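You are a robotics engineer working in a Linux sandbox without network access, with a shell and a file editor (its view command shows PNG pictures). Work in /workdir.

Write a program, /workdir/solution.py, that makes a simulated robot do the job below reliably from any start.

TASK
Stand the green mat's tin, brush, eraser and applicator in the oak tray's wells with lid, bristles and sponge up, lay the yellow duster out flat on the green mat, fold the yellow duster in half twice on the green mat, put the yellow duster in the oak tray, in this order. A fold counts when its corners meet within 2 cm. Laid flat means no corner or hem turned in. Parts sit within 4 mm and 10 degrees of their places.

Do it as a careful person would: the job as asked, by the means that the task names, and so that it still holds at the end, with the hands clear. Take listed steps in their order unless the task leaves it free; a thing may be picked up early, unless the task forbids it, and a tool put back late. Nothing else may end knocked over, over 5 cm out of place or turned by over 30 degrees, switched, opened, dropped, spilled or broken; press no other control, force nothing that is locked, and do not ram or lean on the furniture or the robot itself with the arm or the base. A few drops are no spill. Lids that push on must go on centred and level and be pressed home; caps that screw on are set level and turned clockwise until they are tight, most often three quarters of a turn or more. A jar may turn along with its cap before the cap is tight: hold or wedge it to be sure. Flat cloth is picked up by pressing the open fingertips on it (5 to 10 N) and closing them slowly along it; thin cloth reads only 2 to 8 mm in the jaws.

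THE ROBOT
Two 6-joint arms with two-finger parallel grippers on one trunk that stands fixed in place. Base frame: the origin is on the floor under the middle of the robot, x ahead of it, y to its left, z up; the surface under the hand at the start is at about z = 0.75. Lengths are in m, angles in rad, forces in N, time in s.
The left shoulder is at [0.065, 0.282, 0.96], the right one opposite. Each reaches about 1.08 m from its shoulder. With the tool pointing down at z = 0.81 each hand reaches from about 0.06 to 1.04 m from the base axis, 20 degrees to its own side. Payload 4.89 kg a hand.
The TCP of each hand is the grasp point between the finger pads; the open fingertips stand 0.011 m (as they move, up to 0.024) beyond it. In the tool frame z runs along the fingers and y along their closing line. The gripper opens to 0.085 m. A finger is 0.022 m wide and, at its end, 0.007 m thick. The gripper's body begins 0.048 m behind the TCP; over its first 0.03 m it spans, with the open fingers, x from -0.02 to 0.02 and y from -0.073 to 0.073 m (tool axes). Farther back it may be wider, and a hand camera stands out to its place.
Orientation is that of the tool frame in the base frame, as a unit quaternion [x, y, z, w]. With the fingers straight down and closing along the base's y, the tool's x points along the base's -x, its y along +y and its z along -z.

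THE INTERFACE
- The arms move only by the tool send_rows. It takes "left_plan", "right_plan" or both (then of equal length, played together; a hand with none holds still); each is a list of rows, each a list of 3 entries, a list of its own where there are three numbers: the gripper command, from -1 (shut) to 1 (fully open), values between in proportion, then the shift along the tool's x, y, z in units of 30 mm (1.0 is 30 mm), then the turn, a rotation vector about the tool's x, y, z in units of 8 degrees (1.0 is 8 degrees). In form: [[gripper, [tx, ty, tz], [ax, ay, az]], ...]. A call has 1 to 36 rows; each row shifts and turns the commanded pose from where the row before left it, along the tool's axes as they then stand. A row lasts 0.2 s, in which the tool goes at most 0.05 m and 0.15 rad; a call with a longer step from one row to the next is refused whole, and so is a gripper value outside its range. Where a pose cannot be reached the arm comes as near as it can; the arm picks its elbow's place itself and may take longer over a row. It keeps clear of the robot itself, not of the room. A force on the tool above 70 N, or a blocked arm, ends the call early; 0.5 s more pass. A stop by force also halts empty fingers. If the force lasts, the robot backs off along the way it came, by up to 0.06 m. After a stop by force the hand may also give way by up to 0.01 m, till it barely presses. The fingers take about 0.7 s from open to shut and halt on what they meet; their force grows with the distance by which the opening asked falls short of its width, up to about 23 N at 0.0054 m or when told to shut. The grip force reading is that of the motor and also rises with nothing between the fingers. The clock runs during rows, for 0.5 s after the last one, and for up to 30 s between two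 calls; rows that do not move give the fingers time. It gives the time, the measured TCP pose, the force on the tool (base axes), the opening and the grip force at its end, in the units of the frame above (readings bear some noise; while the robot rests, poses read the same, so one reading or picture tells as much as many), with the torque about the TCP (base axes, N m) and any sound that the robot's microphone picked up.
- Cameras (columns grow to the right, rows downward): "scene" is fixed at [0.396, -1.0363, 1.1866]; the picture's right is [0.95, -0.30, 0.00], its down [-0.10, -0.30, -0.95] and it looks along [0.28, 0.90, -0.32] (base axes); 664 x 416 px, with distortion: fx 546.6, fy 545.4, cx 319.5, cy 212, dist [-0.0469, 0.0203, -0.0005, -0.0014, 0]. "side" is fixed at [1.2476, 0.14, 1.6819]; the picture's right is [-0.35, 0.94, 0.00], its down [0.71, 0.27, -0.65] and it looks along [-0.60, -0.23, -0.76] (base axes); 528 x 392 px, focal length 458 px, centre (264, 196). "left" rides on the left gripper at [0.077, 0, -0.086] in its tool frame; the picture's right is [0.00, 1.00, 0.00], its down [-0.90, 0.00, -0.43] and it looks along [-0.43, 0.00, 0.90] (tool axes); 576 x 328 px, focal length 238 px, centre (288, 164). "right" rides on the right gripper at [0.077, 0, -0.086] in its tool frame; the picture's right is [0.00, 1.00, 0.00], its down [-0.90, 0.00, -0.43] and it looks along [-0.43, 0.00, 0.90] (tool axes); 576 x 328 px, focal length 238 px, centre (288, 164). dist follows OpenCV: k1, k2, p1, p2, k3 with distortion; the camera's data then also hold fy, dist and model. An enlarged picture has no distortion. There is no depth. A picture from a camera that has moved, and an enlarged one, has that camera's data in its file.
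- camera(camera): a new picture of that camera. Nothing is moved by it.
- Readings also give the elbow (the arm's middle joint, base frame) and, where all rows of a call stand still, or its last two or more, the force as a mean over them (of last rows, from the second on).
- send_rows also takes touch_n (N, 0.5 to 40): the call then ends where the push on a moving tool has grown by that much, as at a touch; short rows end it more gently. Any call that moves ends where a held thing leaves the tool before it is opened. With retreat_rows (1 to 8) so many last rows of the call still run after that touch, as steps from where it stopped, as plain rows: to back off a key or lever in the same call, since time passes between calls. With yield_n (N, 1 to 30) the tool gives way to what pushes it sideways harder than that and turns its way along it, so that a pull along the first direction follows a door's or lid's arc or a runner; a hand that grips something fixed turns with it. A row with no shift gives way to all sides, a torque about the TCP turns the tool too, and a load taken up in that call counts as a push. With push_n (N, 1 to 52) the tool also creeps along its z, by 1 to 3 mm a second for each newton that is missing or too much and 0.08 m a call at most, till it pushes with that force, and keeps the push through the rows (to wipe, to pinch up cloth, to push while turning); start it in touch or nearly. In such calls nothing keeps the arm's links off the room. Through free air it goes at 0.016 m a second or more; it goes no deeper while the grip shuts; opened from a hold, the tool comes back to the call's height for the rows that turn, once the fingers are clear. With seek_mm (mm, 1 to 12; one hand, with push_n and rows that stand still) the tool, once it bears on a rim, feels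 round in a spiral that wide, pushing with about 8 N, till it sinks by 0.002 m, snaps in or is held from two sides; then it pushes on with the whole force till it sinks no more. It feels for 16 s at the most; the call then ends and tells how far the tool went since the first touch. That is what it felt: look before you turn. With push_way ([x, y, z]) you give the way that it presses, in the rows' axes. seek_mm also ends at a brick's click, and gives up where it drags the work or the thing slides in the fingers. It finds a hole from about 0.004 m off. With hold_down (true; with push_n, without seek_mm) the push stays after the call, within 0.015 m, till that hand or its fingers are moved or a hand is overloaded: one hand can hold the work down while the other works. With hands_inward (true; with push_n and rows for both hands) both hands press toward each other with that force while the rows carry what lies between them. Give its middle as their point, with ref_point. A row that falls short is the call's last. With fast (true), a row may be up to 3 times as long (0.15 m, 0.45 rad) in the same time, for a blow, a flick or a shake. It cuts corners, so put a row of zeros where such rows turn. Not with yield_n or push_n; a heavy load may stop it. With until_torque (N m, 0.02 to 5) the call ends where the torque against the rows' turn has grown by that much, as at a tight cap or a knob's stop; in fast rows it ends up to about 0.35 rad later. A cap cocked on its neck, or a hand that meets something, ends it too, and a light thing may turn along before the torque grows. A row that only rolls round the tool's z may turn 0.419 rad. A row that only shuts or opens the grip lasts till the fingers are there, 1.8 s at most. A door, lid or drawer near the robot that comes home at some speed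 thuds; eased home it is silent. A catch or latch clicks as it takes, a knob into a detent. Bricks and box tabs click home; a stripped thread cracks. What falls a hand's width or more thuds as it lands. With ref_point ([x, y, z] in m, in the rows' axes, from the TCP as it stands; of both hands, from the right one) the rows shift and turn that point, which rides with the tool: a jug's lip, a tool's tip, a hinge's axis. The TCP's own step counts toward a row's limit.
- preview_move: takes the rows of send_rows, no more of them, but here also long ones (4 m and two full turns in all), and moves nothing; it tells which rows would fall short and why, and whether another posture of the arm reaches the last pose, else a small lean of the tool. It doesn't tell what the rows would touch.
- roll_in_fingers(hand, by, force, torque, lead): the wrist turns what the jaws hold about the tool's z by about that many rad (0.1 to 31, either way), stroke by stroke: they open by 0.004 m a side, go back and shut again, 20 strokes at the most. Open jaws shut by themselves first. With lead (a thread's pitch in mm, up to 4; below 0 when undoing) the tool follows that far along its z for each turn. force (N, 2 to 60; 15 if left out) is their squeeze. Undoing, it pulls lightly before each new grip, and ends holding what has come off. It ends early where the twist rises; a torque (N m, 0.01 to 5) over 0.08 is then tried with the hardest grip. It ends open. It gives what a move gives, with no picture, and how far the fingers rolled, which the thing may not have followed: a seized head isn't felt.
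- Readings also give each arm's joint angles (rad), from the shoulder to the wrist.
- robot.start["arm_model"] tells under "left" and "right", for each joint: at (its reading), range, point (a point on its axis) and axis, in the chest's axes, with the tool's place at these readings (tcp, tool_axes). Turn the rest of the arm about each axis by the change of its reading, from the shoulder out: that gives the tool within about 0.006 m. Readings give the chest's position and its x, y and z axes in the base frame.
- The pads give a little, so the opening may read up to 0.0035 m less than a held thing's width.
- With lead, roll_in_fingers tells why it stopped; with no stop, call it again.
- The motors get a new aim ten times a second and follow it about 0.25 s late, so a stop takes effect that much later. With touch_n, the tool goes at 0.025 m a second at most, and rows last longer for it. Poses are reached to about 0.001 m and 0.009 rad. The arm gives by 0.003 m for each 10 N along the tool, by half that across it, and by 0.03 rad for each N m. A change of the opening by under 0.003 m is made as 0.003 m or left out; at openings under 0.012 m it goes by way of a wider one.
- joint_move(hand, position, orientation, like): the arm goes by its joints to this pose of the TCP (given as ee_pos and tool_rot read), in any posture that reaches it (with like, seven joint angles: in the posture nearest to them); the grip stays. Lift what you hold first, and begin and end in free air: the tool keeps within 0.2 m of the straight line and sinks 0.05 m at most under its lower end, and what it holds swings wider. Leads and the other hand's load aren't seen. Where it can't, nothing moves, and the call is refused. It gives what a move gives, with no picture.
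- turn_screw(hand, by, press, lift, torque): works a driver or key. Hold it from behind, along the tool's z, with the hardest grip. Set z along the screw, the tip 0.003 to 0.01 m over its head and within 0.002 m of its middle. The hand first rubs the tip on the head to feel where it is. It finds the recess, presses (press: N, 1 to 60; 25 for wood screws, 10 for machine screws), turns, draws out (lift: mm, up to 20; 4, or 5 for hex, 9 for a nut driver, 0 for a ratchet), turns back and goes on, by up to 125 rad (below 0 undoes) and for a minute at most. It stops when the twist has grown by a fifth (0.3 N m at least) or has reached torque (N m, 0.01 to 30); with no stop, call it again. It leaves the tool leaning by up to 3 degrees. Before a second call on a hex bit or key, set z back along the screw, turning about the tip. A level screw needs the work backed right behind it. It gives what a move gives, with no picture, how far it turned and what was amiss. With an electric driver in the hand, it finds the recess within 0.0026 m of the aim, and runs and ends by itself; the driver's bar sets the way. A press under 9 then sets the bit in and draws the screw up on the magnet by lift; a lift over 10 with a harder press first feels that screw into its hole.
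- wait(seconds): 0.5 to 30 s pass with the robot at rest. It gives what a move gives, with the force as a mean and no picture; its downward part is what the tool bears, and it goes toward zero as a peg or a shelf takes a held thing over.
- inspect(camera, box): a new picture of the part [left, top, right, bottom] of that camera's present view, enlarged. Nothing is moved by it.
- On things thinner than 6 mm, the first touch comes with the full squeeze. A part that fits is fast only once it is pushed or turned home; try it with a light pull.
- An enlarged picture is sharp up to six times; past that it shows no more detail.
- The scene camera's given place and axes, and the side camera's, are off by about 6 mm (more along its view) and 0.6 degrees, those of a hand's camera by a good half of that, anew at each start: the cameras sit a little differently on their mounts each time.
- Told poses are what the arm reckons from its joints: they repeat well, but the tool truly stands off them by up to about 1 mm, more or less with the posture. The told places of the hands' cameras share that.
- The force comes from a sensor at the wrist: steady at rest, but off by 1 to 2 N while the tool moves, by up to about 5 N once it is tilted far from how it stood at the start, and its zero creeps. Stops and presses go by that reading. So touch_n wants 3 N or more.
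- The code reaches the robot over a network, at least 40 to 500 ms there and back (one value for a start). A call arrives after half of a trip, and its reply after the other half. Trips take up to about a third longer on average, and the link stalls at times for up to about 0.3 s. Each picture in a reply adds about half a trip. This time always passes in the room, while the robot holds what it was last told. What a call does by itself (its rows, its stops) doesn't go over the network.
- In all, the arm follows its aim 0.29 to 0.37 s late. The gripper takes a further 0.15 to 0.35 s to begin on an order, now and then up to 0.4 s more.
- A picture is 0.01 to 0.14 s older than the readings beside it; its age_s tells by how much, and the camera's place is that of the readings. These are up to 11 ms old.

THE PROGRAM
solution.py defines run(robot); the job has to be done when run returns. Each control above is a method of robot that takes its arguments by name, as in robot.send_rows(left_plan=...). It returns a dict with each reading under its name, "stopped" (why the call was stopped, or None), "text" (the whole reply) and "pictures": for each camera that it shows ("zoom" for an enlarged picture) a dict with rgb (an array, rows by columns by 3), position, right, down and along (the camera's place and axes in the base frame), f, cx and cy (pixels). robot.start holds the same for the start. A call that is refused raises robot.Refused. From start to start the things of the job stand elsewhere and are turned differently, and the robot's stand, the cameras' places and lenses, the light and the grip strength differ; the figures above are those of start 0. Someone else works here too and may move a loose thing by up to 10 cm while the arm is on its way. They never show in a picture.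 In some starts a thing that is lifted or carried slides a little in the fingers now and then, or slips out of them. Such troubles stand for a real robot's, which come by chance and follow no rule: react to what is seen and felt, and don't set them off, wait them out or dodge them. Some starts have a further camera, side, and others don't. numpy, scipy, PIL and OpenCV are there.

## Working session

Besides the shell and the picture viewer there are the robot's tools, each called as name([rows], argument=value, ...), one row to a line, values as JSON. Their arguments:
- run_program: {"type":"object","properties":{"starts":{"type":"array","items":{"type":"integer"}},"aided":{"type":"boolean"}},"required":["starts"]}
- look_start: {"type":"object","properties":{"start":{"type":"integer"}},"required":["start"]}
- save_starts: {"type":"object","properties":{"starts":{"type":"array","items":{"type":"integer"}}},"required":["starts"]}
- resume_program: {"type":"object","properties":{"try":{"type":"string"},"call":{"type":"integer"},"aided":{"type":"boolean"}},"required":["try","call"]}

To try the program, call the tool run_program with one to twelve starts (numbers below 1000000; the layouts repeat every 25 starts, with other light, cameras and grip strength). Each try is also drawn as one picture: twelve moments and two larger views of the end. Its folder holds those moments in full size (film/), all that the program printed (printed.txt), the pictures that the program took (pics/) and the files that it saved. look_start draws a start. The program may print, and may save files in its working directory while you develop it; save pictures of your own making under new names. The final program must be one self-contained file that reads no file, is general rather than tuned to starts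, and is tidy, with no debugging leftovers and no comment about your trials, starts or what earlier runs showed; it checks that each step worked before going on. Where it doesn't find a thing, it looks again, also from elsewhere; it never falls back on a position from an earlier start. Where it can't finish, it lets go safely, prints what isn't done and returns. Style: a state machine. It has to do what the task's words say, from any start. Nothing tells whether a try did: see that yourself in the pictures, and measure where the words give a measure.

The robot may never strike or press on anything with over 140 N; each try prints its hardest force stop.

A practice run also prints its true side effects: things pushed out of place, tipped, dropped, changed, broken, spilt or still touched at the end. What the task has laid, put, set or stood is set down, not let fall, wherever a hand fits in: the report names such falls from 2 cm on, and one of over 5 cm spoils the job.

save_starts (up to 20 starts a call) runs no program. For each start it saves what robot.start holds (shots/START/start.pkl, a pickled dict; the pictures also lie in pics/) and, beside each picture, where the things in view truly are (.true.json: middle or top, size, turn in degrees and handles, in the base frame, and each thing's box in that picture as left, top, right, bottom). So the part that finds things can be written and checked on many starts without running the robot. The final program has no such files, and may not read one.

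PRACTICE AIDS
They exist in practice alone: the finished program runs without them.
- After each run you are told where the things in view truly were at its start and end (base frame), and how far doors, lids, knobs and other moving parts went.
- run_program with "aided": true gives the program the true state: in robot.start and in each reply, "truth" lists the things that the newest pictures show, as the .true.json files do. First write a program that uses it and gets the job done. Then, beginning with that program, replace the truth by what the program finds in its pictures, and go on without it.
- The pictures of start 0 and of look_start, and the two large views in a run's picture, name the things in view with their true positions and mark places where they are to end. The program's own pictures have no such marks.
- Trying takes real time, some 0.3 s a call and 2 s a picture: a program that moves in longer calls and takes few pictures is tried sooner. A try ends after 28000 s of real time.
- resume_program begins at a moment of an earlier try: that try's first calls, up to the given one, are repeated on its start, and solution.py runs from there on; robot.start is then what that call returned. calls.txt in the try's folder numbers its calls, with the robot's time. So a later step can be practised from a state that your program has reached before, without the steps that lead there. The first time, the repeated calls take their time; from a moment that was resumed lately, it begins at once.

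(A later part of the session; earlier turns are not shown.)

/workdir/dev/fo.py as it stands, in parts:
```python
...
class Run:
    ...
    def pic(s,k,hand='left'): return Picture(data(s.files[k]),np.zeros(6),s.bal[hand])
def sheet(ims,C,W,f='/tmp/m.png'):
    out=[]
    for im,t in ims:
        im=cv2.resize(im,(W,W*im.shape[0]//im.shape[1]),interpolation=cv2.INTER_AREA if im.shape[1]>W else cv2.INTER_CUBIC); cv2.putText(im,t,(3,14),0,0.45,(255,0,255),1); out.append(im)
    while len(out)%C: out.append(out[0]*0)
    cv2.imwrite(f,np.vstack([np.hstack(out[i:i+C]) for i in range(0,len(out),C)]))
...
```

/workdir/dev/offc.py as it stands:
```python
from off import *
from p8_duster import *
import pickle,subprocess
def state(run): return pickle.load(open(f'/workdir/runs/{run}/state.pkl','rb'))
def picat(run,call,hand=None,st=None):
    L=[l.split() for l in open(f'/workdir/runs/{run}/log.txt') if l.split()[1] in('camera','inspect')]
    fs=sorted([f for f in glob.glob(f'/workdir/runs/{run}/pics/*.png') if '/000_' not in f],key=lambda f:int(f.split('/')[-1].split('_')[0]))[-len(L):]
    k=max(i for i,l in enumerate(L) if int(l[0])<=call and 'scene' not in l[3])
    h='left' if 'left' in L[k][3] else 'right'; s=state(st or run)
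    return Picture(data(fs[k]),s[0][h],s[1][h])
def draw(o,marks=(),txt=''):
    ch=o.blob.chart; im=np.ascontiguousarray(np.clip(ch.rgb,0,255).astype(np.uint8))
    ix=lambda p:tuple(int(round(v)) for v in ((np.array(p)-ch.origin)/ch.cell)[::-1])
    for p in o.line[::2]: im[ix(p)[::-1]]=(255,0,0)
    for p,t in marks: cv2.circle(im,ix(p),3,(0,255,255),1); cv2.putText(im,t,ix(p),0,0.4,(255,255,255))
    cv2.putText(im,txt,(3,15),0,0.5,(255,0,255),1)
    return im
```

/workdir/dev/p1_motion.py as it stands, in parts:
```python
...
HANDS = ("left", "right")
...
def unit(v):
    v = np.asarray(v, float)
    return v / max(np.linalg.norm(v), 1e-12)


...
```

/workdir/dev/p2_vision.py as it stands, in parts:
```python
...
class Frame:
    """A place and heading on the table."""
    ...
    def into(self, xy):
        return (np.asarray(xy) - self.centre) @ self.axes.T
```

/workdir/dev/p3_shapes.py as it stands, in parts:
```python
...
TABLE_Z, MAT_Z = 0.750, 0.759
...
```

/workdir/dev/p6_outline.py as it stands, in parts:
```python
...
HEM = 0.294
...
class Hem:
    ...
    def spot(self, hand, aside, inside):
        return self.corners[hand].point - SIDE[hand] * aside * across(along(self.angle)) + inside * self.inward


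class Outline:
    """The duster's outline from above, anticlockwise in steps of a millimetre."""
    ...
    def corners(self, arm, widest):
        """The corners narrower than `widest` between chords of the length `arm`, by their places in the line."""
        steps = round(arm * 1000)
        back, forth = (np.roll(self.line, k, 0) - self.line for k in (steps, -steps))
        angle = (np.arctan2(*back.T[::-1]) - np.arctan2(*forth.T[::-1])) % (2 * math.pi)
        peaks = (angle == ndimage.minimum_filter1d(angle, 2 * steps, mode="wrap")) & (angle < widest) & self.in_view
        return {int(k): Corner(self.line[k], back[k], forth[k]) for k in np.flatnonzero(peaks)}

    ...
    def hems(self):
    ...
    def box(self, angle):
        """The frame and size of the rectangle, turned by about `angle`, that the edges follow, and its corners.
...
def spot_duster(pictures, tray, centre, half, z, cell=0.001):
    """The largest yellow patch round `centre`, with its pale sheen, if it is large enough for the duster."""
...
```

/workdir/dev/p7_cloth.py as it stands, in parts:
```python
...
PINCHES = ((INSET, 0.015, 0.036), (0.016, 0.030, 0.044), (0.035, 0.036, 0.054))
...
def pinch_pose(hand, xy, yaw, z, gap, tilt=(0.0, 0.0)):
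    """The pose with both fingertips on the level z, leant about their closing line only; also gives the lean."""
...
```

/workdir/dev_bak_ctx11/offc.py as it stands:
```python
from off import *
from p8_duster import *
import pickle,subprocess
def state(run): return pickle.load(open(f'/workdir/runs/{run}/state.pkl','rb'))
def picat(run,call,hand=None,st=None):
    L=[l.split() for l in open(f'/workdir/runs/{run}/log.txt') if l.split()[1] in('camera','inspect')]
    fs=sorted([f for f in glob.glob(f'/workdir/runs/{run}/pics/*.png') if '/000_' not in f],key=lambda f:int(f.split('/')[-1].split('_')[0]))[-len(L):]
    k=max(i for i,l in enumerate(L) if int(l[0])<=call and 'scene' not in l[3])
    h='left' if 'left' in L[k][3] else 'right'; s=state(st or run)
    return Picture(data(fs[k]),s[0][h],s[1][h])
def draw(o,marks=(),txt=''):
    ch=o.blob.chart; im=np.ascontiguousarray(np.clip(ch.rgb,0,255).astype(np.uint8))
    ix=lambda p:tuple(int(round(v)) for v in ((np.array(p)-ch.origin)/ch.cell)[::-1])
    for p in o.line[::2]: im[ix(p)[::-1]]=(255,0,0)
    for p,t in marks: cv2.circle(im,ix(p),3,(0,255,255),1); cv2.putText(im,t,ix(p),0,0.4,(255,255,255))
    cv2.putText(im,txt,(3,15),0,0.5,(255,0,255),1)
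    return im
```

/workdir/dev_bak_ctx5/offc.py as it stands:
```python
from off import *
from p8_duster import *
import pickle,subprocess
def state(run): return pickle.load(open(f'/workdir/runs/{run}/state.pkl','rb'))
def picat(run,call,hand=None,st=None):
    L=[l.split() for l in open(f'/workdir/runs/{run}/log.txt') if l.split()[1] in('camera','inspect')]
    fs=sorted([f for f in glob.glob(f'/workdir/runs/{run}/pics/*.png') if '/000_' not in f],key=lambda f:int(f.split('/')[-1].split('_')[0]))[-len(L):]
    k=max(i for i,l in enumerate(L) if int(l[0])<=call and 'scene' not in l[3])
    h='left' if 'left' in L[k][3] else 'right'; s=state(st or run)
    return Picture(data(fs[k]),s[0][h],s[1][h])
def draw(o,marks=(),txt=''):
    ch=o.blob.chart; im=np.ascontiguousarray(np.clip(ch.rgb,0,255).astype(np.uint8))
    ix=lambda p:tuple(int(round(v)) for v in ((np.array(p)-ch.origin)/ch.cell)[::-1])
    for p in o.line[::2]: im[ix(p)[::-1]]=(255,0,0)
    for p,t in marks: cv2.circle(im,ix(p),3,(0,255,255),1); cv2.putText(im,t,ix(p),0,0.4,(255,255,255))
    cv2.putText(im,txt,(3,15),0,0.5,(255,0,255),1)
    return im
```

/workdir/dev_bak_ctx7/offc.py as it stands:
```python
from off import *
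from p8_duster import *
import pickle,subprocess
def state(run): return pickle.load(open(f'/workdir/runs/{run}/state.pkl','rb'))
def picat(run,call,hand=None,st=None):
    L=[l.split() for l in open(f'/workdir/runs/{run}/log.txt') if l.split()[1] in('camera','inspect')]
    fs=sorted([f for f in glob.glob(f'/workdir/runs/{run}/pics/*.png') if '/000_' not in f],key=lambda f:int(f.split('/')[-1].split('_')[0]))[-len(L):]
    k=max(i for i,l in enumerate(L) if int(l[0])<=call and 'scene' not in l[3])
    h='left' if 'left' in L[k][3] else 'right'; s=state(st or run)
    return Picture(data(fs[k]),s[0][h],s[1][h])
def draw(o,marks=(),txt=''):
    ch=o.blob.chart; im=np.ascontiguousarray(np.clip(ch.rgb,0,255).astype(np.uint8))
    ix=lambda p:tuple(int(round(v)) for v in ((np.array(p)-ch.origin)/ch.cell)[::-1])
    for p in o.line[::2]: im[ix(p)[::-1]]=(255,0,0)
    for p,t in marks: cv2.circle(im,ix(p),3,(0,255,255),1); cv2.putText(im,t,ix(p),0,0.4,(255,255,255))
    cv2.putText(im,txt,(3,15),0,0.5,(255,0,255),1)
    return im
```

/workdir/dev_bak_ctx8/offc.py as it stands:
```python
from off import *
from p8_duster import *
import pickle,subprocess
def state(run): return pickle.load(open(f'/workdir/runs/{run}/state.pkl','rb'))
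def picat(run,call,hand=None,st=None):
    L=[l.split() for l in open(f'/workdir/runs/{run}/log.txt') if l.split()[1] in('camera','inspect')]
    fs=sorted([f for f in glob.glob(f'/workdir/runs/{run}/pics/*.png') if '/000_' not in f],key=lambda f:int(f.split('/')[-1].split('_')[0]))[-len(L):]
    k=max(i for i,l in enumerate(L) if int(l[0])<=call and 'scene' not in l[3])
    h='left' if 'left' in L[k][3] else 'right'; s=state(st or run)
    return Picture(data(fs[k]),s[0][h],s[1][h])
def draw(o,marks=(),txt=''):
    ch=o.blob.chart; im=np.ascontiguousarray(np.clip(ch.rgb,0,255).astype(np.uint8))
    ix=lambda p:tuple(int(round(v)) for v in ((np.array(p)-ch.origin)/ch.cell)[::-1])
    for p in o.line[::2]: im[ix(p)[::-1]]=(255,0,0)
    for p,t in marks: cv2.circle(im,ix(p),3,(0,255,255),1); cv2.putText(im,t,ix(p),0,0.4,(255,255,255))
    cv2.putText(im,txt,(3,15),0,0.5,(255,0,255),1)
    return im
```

View /tmp/m.png

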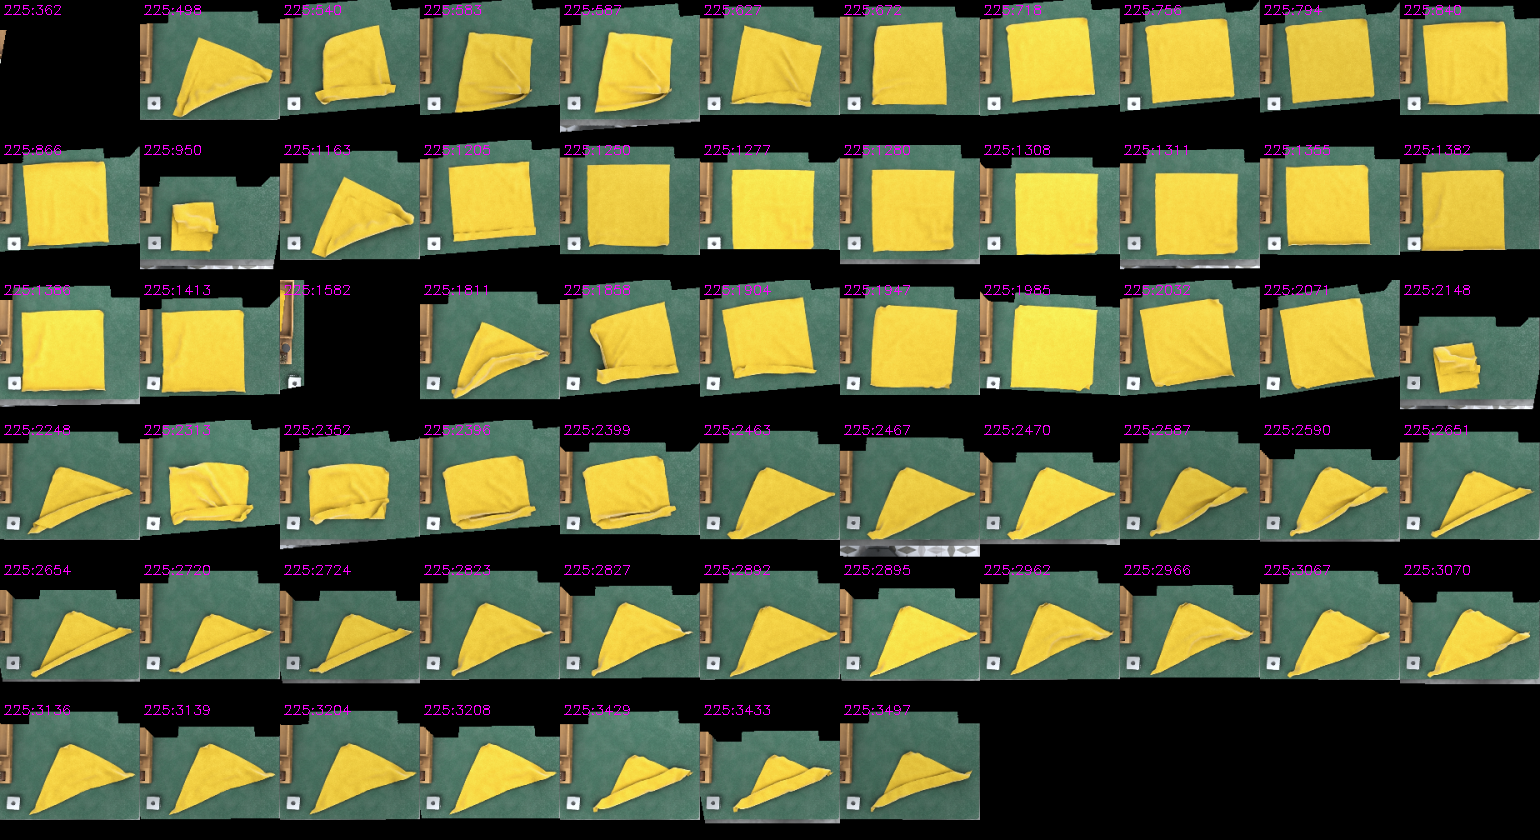

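```bash
cd /workdir/dev; cat > /tmp/l5.py <<'EOF'
from fo import *
from offc import draw
r=Run('090_start225'); ims=[]; mat=Frame(r.mat,0)
for k,(f,m,c) in enumerate(zip(r.files,r.meta,r.calls)):
    if 'zoom' in f and m['position'][2]>1.16 and round(c[1]) in(2463,2587,2651,2823,2892,2962,3067,3136,3204,498,1163,2248):
        p=r.pic(k,'right'); b=spot_duster([p],r.tray,r.mat+(-0.06,-0.1),0.28,MAT_Z+.002); o=Outline(b)
        cs=o.corners(0.03,2.3); print(round(c[1]),'area %.2f'%(o.area/HEM**2),[(np.round(mat.into(x.point)*1000).tolist(),round(x.angle,2)) for x in cs.values()])
        for h in o.hems():
            grips=[h.spot(hand,*PINCHES[0][:2]) for hand in HANDS]
            print('    hem',round(h.length,3),round(h.flaw,3),[round(pinch_pose(hand,xy,h.angle+math.pi/2,MAT_Z,0.04)[1],2) for hand,xy in zip(HANDS,grips)],np.round(mat.into(grips),3).tolist())
        ims.append((np.ascontiguousarray(draw(o,[(x.point,'') for x in cs.values()])[::-1,::-1,::-1]),str(round(c[1]))))
sheet(ims,4,380)
EOF
./py /tmp/l5.py
```

```text
498 area 0.59 [([-43.0, -325.0], 1.7), ([76.0, -59.0], 1.66), ([-201.0, 33.0], 1.48)]
    hem 0.291 0.015 [np.float64(0.9), np.float64(0.0)] [[0.057, -0.065], [-0.051, -0.307]]
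    hem 0.293 0.009 [np.float64(0.0), np.float64(0.0)] [[-0.194, 0.015], [0.059, -0.069]]
1163 area 0.60 [([-210.0, -8.0], 2.3), ([-83.0, -328.0], 1.76), ([78.0, -78.0], 1.66), ([-193.0, 38.0], 1.6)]
    hem 0.297 0.033 [np.float64(0.9), np.float64(0.0)] [[0.058, -0.081], [-0.088, -0.309]]
    hem 0.294 0.009 [np.float64(0.0), np.float64(0.0)] [[-0.187, 0.019], [0.06, -0.087]]
2248 area 0.46 [([-49.0, -324.0], 0.91), ([42.0, -60.0], 2.16), ([-197.0, 50.0], 0.85)]
    hem 0.279 0.044 [np.float64(0.42), np.float64(0.0)] [[0.023, -0.067], [-0.059, -0.307]]
    hem 0.263 0.065 [np.float64(0.0), np.float64(0.0)] [[-0.191, 0.031], [0.023, -0.068]]
2463 area 0.53 [([-53.0, -334.0], 0.75), ([-201.0, 54.0], 1.14)]
2587 area 0.44 [([-47.0, -308.0], 1.05), ([-201.0, 45.0], 0.62)]
2651 area 0.38 [([-46.0, -326.0], 0.81), ([-204.0, 38.0], 0.81)]
2823 area 0.47 [([-53.0, -312.0], 0.68), ([-201.0, 38.0], 0.62)]
2892 area 0.49 [([-52.0, -341.0], 0.78), ([-206.0, 44.0], 0.65)]
2962 area 0.46 [([-48.0, -326.0], 0.96), ([-200.0, 42.0], 0.71)]
3067 area 0.46 [([-51.0, -312.0], 0.93), ([-205.0, 52.0], 0.61)]
3136 area 0.47 [([-56.0, -331.0], 0.67), ([-200.0, 45.0], 0.65)]
3204 area 0.48 [([-51.0, -338.0], 0.73), ([-198.0, 44.0], 0.63)]
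```

View /tmp/m.png

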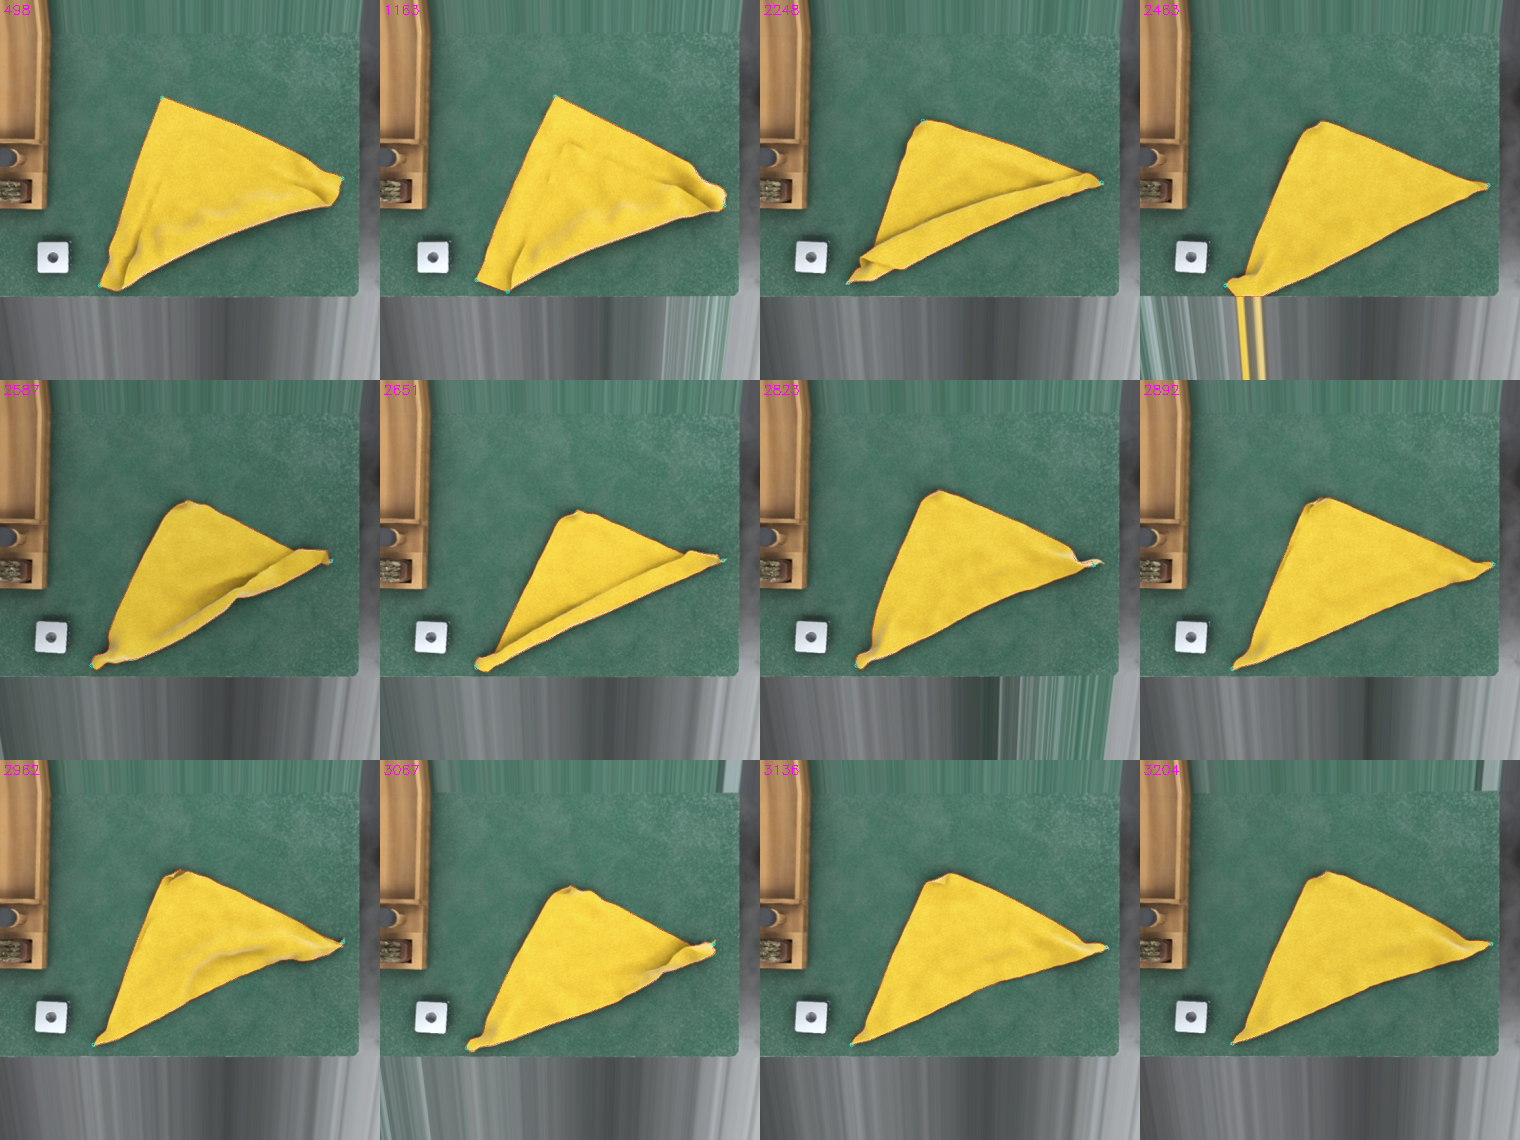

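```bash
cd /workdir/dev; cat > /tmp/l6.py <<'EOF'
from fo import *
ims=[]
for n,c0 in ((219,962),(225,618),(226,256)):
    r=Run(f'090_start{n}')
    k0=[k for k,c in enumerate(r.calls) if c[0]==c0][0]
    ks=[k for k in range(k0+1,k0+11) if 'zoom' in r.files[k]]
    print(n,[(k,r.calls[k][0],round(r.meta[k]['f']),np.round(r.meta[k]['position'],2).tolist()) for k in ks])
    kt=[k for k in ks if r.meta[k]['f']<360][0]
    for k in (kt-2,kt-1,kt+1,kt+2):
        ims.append((cv2.resize(cv2.imread(r.files[k]),(576,328)),f'{n}:{r.calls[k][0]}'))
sheet(ims,4,380)
EOF
./py /tmp/l6.py; python3 /tmp/s2.py 08 | cut -c1-170
```

```text
219 [(161, 968, 406, [0.74, -0.19, 1.04]), (162, 971, 631, [0.69, -0.24, 0.96]), (163, 980, 407, [0.74, -0.19, 1.04]), (164, 983, 636, [0.68, -0.24, 0.96]), (165, 986, 344, [0.82, 0.07, 0.99]), (166, 1002, 403, [0.96, 0.07, 1.05]), (167, 1005, 392, [0.96, 0.09, 1.14]), (168, 1009, 626, [0.99, 0.06, 0.96]), (169, 1014, 390, [0.89, 0.11, 1.18])]
225 [(95, 624, 405, [0.6, -0.22, 1.04]), (96, 627, 626, [0.54, -0.27, 0.96]), (97, 636, 407, [0.6, -0.22, 1.04]), (98, 639, 636, [0.54, -0.27, 0.96]), (99, 642, 347, [0.67, 0.02, 0.99]), (100, 658, 405, [0.81, 0.02, 1.05]), (101, 661, 624, [0.85, -0.03, 0.96]), (102, 666, 389, [0.81, 0.03, 1.18])]
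226 [(51, 262, 405, [0.74, -0.13, 1.04]), (52, 265, 630, [0.68, -0.18, 0.96]), (53, 268, 343, [0.82, 0.13, 0.99]), (54, 284, 405, [0.93, 0.13, 1.05]), (55, 289, 391, [0.89, 0.15, 1.18])]Traceback (most recent call last):
  File "/tmp/s2.py", line 19, in <module>
    print(f.split('/')[-2][:3],f.split('/')[-2][9:],T['sled'],'gap',T['gap'],'short',T['short'],'| before',rel('before'),'| pinched',rel('pin'),'| in',rel('in'),'| at',T['before'][0][0,:2]); T={}
                                                                                                           ~~~^^^^^^^^^^
  File "/tmp/s2.py", line 18, in rel
    C,a=T[k]; C=C[order][:,:2]; C=C-C[3]; R=np.array([[math.cos(a),math.sin(a)],[-math.sin(a),math.cos(a)]]); return ' '.join('%d,%d'%tuple(np.round(R@c)) for c in C[:3])
                  ^^^^^
NameError: name 'order' is not defined
```

View /tmp/m.png

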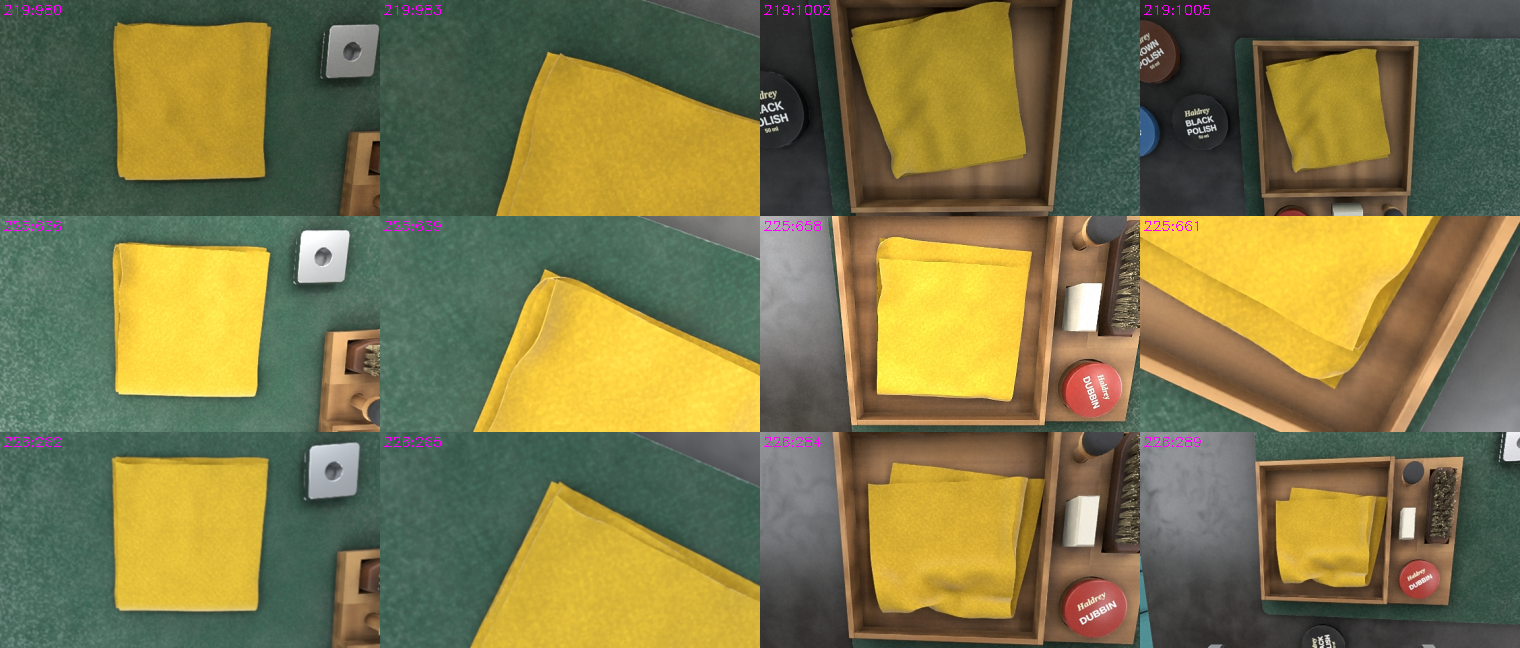

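```bash
cd /workdir/dev; python3 /tmp/s2.py 084 086 | cut -c1-170; grep -h "loose\|STATE check_fold\|STATE put\|STATE check_tray" /workdir/runs/086_start1{08,09,11,19,48}/notes.txt | cut -c1-150 | head -70
```

```text
084 100 right -1.571 0 gap 0.0023 short [4.2 0] | before -10,2 -8,1 -2,5 | pinched -10,2 -9,1 1,4 | in -12,2 -13,1 1,4 | at [ 546. -317.]
084 100 right -1.571 0 gap 0.0087 short [0 8.35] | before 6,-5 2,2 14,-10 | pinched 5,-5 0,2 14,-10 | in 0,-3 1,2 12,-9 | at [ 523. -281.]
084 101 left -1.571 0.7496 gap 0.0037 short [0 6] | before 2,1 9,11 6,3 | pinched 1,2 6,10 6,4 | in 3,1 11,5 1,4 | at [ 680. -195.]
084 105 right -1.571 0.07692 gap 0.0099 short [0 0] | before 1,-5 1,-5 6,5 | pinched 1,-6 1,-6 8,4 | in 1,-5 2,-6 8,0 | at [ 533. -237.]
084 106 right -1.571 0.04615 gap 0.0036 short [6.025 0] | before -1,1 3,4 5,0 | pinched -2,1 1,4 7,0 | in 0,1 0,4 2,1 | at [ 590. -362.]
084 107 left -1.571 0.2154 gap 0.0028 short [4.15 0] | before 2,-5 6,-7 4,1 | pinched 0,-5 4,-6 7,1 | in 1,-4 2,-5 2,2 | at [ 583. -195.]
084 114 right -1.571 0.1231 gap 0.012 short [0 0] | before 0,4 -2,6 5,2 | pinched -5,4 -8,7 6,2 | in -4,4 -9,5 2,2 | at [ 585. -306.]
084 114 right -1.571 0.1231 gap 0.0032 short [0 0] | before 3,-1 3,0 5,3 | pinched 2,-1 1,-2 7,3 | in 3,-2 1,-3 4,0 | at [ 583. -304.]
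084 118 right 1.571 0.2462 gap 0.0048 short [5.425 6.325] | before 16,1 2,-7 3,-6 | pinched 14,0 -1,-7 5,-6 | in 15,2 1,-9 1,-5 | at [ 629. -300.]
084 120 right -1.571 0.1692 gap 0.0032 short [0 0] | before -14,4 -13,5 6,1 | pinched -18,2 -21,3 10,-1 | in -30,2 -30,3 5,0 | at [ 638. -377.]
086 108 right -1.571 0.04615 gap 0.0027 short [0 3.875] | before 3,0 1,3 8,-2 | pinched 0,0 -4,2 14,-2 | in 2,1 -1,1 3,0 | at [ 563. -362.]
086 109 right -1.571 0.04615 gap 0.0044 short [5.4 6.575] | before 3,-10 5,-11 22,-18 | pinched -6,-11 -5,-13 22,-18 | in -2,-12 -2,-17 2,-7 | at [ 544. -321.]
086 109 right -1.571 0.04615 gap 0.0032 short [5.975 0] | before 5,2 6,1 10,-1 | pinched 0,1 -3,1 11,0 | in 2,2 1,1 3,2 | at [ 572. -346.]
086 110 left -1.571 0.6442 gap 0.0016 short [6.875 0] | before 2,3 7,2 7,4 | pinched 0,2 3,1 18,2 | in 3,2 21,-12 17,2 | at [ 658. -223.]
086 111 right -1.571 0.04615 gap 0.0027 short [7.55 0] | before 2,0 7,0 1,2 | pinched -8,-2 -5,-2 5,1 | in -1,0 -1,-1 1,0 | at [ 566. -345.]
086 113 right -1.571 0 gap 0.0028 short [7.25 0] | before 8,-1 6,2 13,2 | pinched 7,0 3,2 17,2 | in 5,-1 3,0 13,1 | at [ 520. -308.]
086 115 right 1.571 0.5385 gap 0.0051 short [7.25 0] | before -4,-1 -2,-4 0,3 | pinched -6,-2 -4,-4 2,4 | in -4,-1 -5,-1 0,3 | at [ 668. -266.]
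086 117 left -1.571 0.6896 gap 0.0028 short [6.625 0] | before 2,0 7,-5 8,5 | pinched 2,-1 8,-7 12,4 | in 8,-5 26,-25 4,3 | at [ 666. -224.]
086 119 right 1.571 0.5385 gap 0.0029 short [8.45 0] | before -7,0 0,0 -3,3 | pinched -13,-1 -7,-2 5,1 | in -4,0 -2,1 1,0 | at [ 683. -270.]
086 128 right 1.571 0.5385 gap 0.0032 short [6.9 5.425] | before 1,1 2,1 2,0 | pinched 0,1 0,1 8,-2 | in -1,0 -4,0 1,0 | at [ 670. -271.]
086 148 right -1.571 0 gap 0.0032 short [5.4 9.275] | before -11,9 -6,14 -5,21 | pinched -18,4 -18,10 -3,21 | in -2,6 0,11 -2,16 | at [ 576. -420.]
299 t=603 STATE check_fold
306 t=612 loose [0 4.5] 3.511 [150.1 151.2] 5.267
307 t=612    TRUTH loose [[563 -362 760] [566 -362 763] [564 -359 767] [571 -364 759]] open 0.26 top 0.779 d01 12 23 30 02 13 [4 5 12 8 8 7]
312 t=622 STATE check_fold
319 t=629 loose [0 3.875] 3.95 [150.2 151.3] 5.924
320 t=629    TRUTH loose [[563 -362 760] [566 -362 763] [564 -359 767] [571 -364 759]] open 0.26 top 0.779 d01 12 23 30 02 13 [4 5 12 8 8 7]
320 t=629 STATE put_away
338 t=675 STATE check_tray
346 t=693 loose [0 0] 3.776 [149.7 150.7] 5.664
347 t=693    TRUTH loose [[924 -100 766] [923 -99 768] [923 -100 773] [924 -97 765]] open 0.26 top 0.784 d01 12 23 30 02 13 [2 5 9 3 7 4]
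273 t=578 STATE check_fold
283 t=592 loose [16.12 8.125] 16.28 [158.1 153.4] 24.41
284 t=592    TRUTH loose [[545 -322 760] [556 -332 763] [561 -335 765] [563 -342 760]] open 0.27 top 0.778 d01 12 23 30 02 13 [15 6 9 27 21 13]
289 t=604 STATE check_fold
296 t=612 loose [16.45 7.8] 16.28 [158.1 153.8] 24.42
297 t=612    TRUTH loose [[545 -322 760] [556 -332 762] [561 -335 765] [563 -342 760]] open 0.27 top 0.778 d01 12 23 30 02 13 [15 7 9 27 21 12]
303 t=626 STATE check_fold
310 t=636 loose [5.4 6.575] 8.858 [154.4 154.2] 13.29
311 t=636    TRUTH loose [[544 -321 760] [546 -331 760] [547 -333 763] [563 -342 760]] open 0.26 top 0.78 d01 12 23 30 02 13 [10 4 19 28 13 20]
311 t=636 STATE put_away
329 t=684 STATE check_tray
337 t=703 loose [0 0] 3.986 [151.9 153.9] 7.889
338 t=703    TRUTH loose [[916 -92 766] [929 -94 766] [933 -92 768] [923 -90 766]] open 0.26 top 0.784 d01 12 23 30 02 13 [13 5 10 7 17 7]
509 t=1114 STATE check_fold
516 t=1124 loose [6.575 0] 4.116 [152.5 150.6] 6.575
517 t=1124    TRUTH loose [[573 -345 774] [571 -345 773] [566 -347 761] [576 -348 760]] open 0.27 top 0.774 d01 12 23 30 02 13 [2 13 10 15 15 14]
522 t=1135 STATE check_fold
529 t=1143 loose [5.975 0] 4.317 [152.7 150.7] 6.475
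530 t=1143    TRUTH loose [[572 -346 773] [571 -345 772] [566 -347 760] [576 -348 760]] open 0.27 top 0.773 d01 12 23 30 02 13 [2 13 10 14 14 13]
530 t=1143 STATE put_away
548 t=1190 STATE check_tray
556 t=1209 loose [0 0] 1.659 [149.9 151.6] 3.176
557 t=1209    TRUTH loose [[924 -98 781] [923 -96 778] [925 -99 768] [923 -96 767]] open 0.25 top 0.781 d01 12 23 30 02 13 [4 11 4 14 13 11]
287 t=546 STATE check_fold
294 t=554 loose [7.225 0] 4.32 [150.3 150.3] 7.225
295 t=554    TRUTH loose [[566 -345 760] [568 -345 765] [573 -346 765] [567 -343 760]] open 0.26 top 0.773 d01 12 23 30 02 13 [5 5 8 2 9 5]
300 t=564 STATE check_fold
307 t=570 loose [7.55 0] 4.505 [150.5 150.6] 7.55
308 t=570    TRUTH loose [[566 -345 760] [568 -345 765] [573 -346 765] [567 -343 760]] open 0.26 top 0.773 d01 12 23 30 02 13 [5 5 8 2 9 5]
308 t=570 STATE put_away
326 t=614 STATE check_tray
334 t=631 loose [0 0] 3.102 [149.3 151.2] 4.653
335 t=631    TRUTH loose [[924 -99 767] [924 -99 771] [925 -98 772] [924 -97 766]] open 0.25 top 0.781 d01 12 23 30 02 13 [4 2 6 2 5 5]
309 t=673 STATE check_fold
316 t=682 loose [8.15 0] 4.462 [152.5 151.3] 8.15
317 t=682    TRUTH loose [[683 -270 760] [676 -270 765] [683 -270 766] [680 -267 760]] open 0.26 top 0.775 d01 12 23 30 02 13 [9 7 7 4 6 7]
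322 t=694 STATE check_fold
329 t=702 loose [8.45 0] 4.117 [152.7 151.2] 8.45
330 t=702    TRUTH loose [[683 -270 760] [676 -270 765] [683 -270 766] [680 -267 760]] open 0.26 top 0.775 d01 12 23 30 02 13 [9 7 7 4 6 7]
330 t=702 STATE put_away
348 t=750 STATE check_tray
359 t=773 loose [0 0] 6.4 [146.0 150.9] 9.6
360 t=773    TRUTH loose [[1052 32 766] [1052 27 777] [1052 29 778] [1052 33 765]] open 0.25 top 0.784 d01 12 23 30 02 13 [12 2 14 1 12 13]
366 t=789 STATE check_tray
374 t=808 loose [0 0] 4.491 [147.7 151.3] 6.736
375 t=808    TRUTH loose [[1045 28 767] [1048 24 770] [1048 27 771] [1044 29 766]] open 0.25 top 0.783 d01 12 23 30 02 13 [6 3 7 2 5 8]
381 t=824 STATE check_tray
389 t=843 loose [0 0] 4.965 [147.7 151.3] 7.448
390 t=843    TRUTH loose [[1043 27 767] [1047 23 770] [1046 26 771] [1043 28 766]] open 0.25 top 0.783 d01 12 23 30 02 13 [6 3 6 1 5 8]
552 t=1237 STATE check_fold
559 t=1247 loose [4.775 6.05] 3.842 [151.9 149.7] 7.707
560 t=1247    TRUTH loose [[672 -250 760] [670 -250 767] [674 -250 766] [674 -255 760]] open 0.26 top 0.772 d01 12 23 30 02 13 [7 4 8 5 6 9]
565 t=1258 STATE check_fold
297 t=549 STATE check_fold
304 t=558 loose [15.35 0] 8.971 [153.7 152.6] 15.35
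305 t=558    TRUTH loose [[576 -420 760] [567 -412 760] [579 -407 768] [570 -399 760]] open 0.26 top 0.779 d01 12 23 30 02 13 [12 15 14 22 16 13]
310 t=567 STATE check_fold
317 t=573 loose [15.35 0] 8.861 [153.6 152.4] 15.35
318 t=573    TRUTH loose [[576 -420 760] [567 -412 760] [579 -407 768] [570 -399 760]] open 0.26 top 0.779 d01 12 23 30 02 13 [12 15 14 22 16 13]
324 t=585 STATE check_fold
```

```bash
cd /workdir/dev; cat > /tmp/s4.py <<'EOF'
import glob,json,sys,numpy as np,math,re
def arr(l): return np.array(json.loads(l[l.index('[['):l.index(']]')+2].replace(' ',',')),float)
for pat in sys.argv[1:]:
 for f in sorted(glob.glob('/workdir/runs/%s*/notes.txt'%pat)):
    out=''
    for l in open(f):
        w=l.split()
        if w[2]=='STATE': out+={'spread':' |D','fold':' F','smooth':' s'}.get(w[3],'')
        if w[2]=='lay': out+=' L'
        if w[2]=='TRUTH' and w[3]=='box':
            op=float(w[w.index('open')+1])
            if op>0.85:
                F=arr(l)[:,:2]; a=0.3; F=(F-F.mean(0))@np.array([[math.cos(a),math.sin(a)],[-math.sin(a),math.cos(a)]]).T
                C=F[[int(np.argmax(F@w_)) for w_ in((-1,-1),(1,-1),(1,1),(-1,1))]]
                u=C[2:].mean(0)-C[:2].mean(0); out+='(%d)'%round((C[1]+C[2]-C[0]-C[3])/2@u/np.linalg.norm(u))
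    print(f.split('/')[-2][9:],out)
EOF
python3 /tmp/s4.py 084 086
cat > /tmp/l7.py <<'EOF'
from fo import *
for n in range(216,228):
    r=Run(f'090_start{n}'); out=''
    for k,(f,m,c) in enumerate(zip(r.files,r.meta,r.calls)):
        if 'zoom' in f and m['position'][2]<0.96 and m['along'][1]<-0.4 and c[1]>250: out+=' F' if abs(r.meta[k+1]['position'][2]-1.05)<0.06 else ' FAIL'
        if 'zoom' in f and c[1]>290 and m['position'][2]>1.16:
            p=r.pic(k,'right'); b=spot_duster([p],r.tray,r.mat+(-0.04,-0.1),0.28,MAT_Z+.002)
            if not b or not b.whole: continue
            o=Outline(b)
            if o.area<0.92*HEM**2: out+='.'; continue
            fr,size,C=o.box(0.3); u=unit(C[2:].mean(0)-C[:2].mean(0))
            out+=' %s%d'%('s' if m['position'][2]<1.225 else '',round(1000*(C[1]+C[2]-C[0]-C[3])/2@u))
    print(n,out)
EOF
./py /tmp/l7.py
```

```text
100  |D L(13) L(-1) s(-2) F |D L L |D L(9) s(1) F
101  |D L L L L L |D L(-13) L(0) s(-1) F
103  |D L L(-20) L |D L(-7) L(3) s(5) F |D |D L L(7) L
104  |D L |D |D L L(28) L(-14) s(-11) F |D L L |D L
105  |D L(6) s(4) F |D L(-28) L(12) s(9) F |D L L L
106  |D L L(3) s(-1) F |D L L(16) L(-18) s(-20) L(2) L(11) |D L L |D
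107  |D L L L L(-3) s(-3) F |D L L(-15) s(-14) s(-14) L(5) s(11) F |D |D
112  |D L |D L(-11) L(14) s(10) F |D L(2) L(-24) L(-17) L(-3) L(-42) |D L L(10) L(-8) s(-8) F
114  |D L(8) L(-6) s(-6) F |D L L(9) L(-7) s(-5) F
118  |D L(-31) L L(13) L(-24) L(4) s(-1) |D L L L(5) L(-8) s(-4) F
120  |D L L(-17) L(14) L(-12) s(-13) F |D L
123  |D L L(6) L(6) L(3) s(1) F |D L(-19) L(8) s(6) s(-4) F |D |D
102  |D L(26) L(1) s(0) F |D |D L L(16) s(14) F |D L
108  |D L L(-3) s(-3) F |D |D L L |D
109  |D L L(-5) s(-2) F |D L(1) s(-6) L(16) s(27) s(26) L(-7) s(-10) F
110  |D L L(-6) s(-2) F |D |D L L L(-14) s(-11) s(-16) F
111  |D L(-3) L(-3) s(-2) F |D L L(20) L(-19) s(-17) L(43) L(37) L(-30) L
113  |D L(-15) s(-21) F |D L L L L |D
115  |D L L(5) s(5) F |D L |D L L L(2) L(12) s(12) F |D
117  |D L L |D L |D L L(15) s(13) s(11) L(-12) s(-9) F |D |D
119  |D L(-9) L(7) s(2) F |D L L(1) s(-1) F
128  |D L(1) L(-9) s(-9) F |D L L L L(5) L(-6) s(-8) F
129  |D L(-2) L L(36) L(-15) s(-14) s(-14) |D L(-20) |D |D L |D L L(10) s(0) F
148  |D L L(-2) s(-1) F |D |D L L L L(1) s(1) s
216 .. 10 6 FAIL..... 3 6 F
217 .... -4 s1 F
218 . 3 0 0 F
219 ...... 41 -13 -11 s-12. 14 9 FAIL........ 23 2 s2 F. 19 12 s9 F
220 .. -3 0 5 2 s2 FAIL.... 15 s12 FAIL........ 10 s8 s8 -10 s-2 s-2 9 s8 FAIL... -5 s-3 FAIL... 2 s8 FAIL..... -9 -10 -6. -16 s-17 s-12 -12 s-16 s-8 -9.. 29 -17 -13 -13 s-10 0 1 s6 F
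221 .. -2 s0 F
222 ... -9 21.......... 4 s4 F
223 .. 2 s4 F
224 .. -1 -2 F
225 ..... -2 s2 s2 7 s5 FAIL... -2 -7 -7 7 1 s3 F... -17 s-16 20 s15 FAIL.............................
226 .. -1 s1 F.. -3 F
227 .. -3 s-2 F
```

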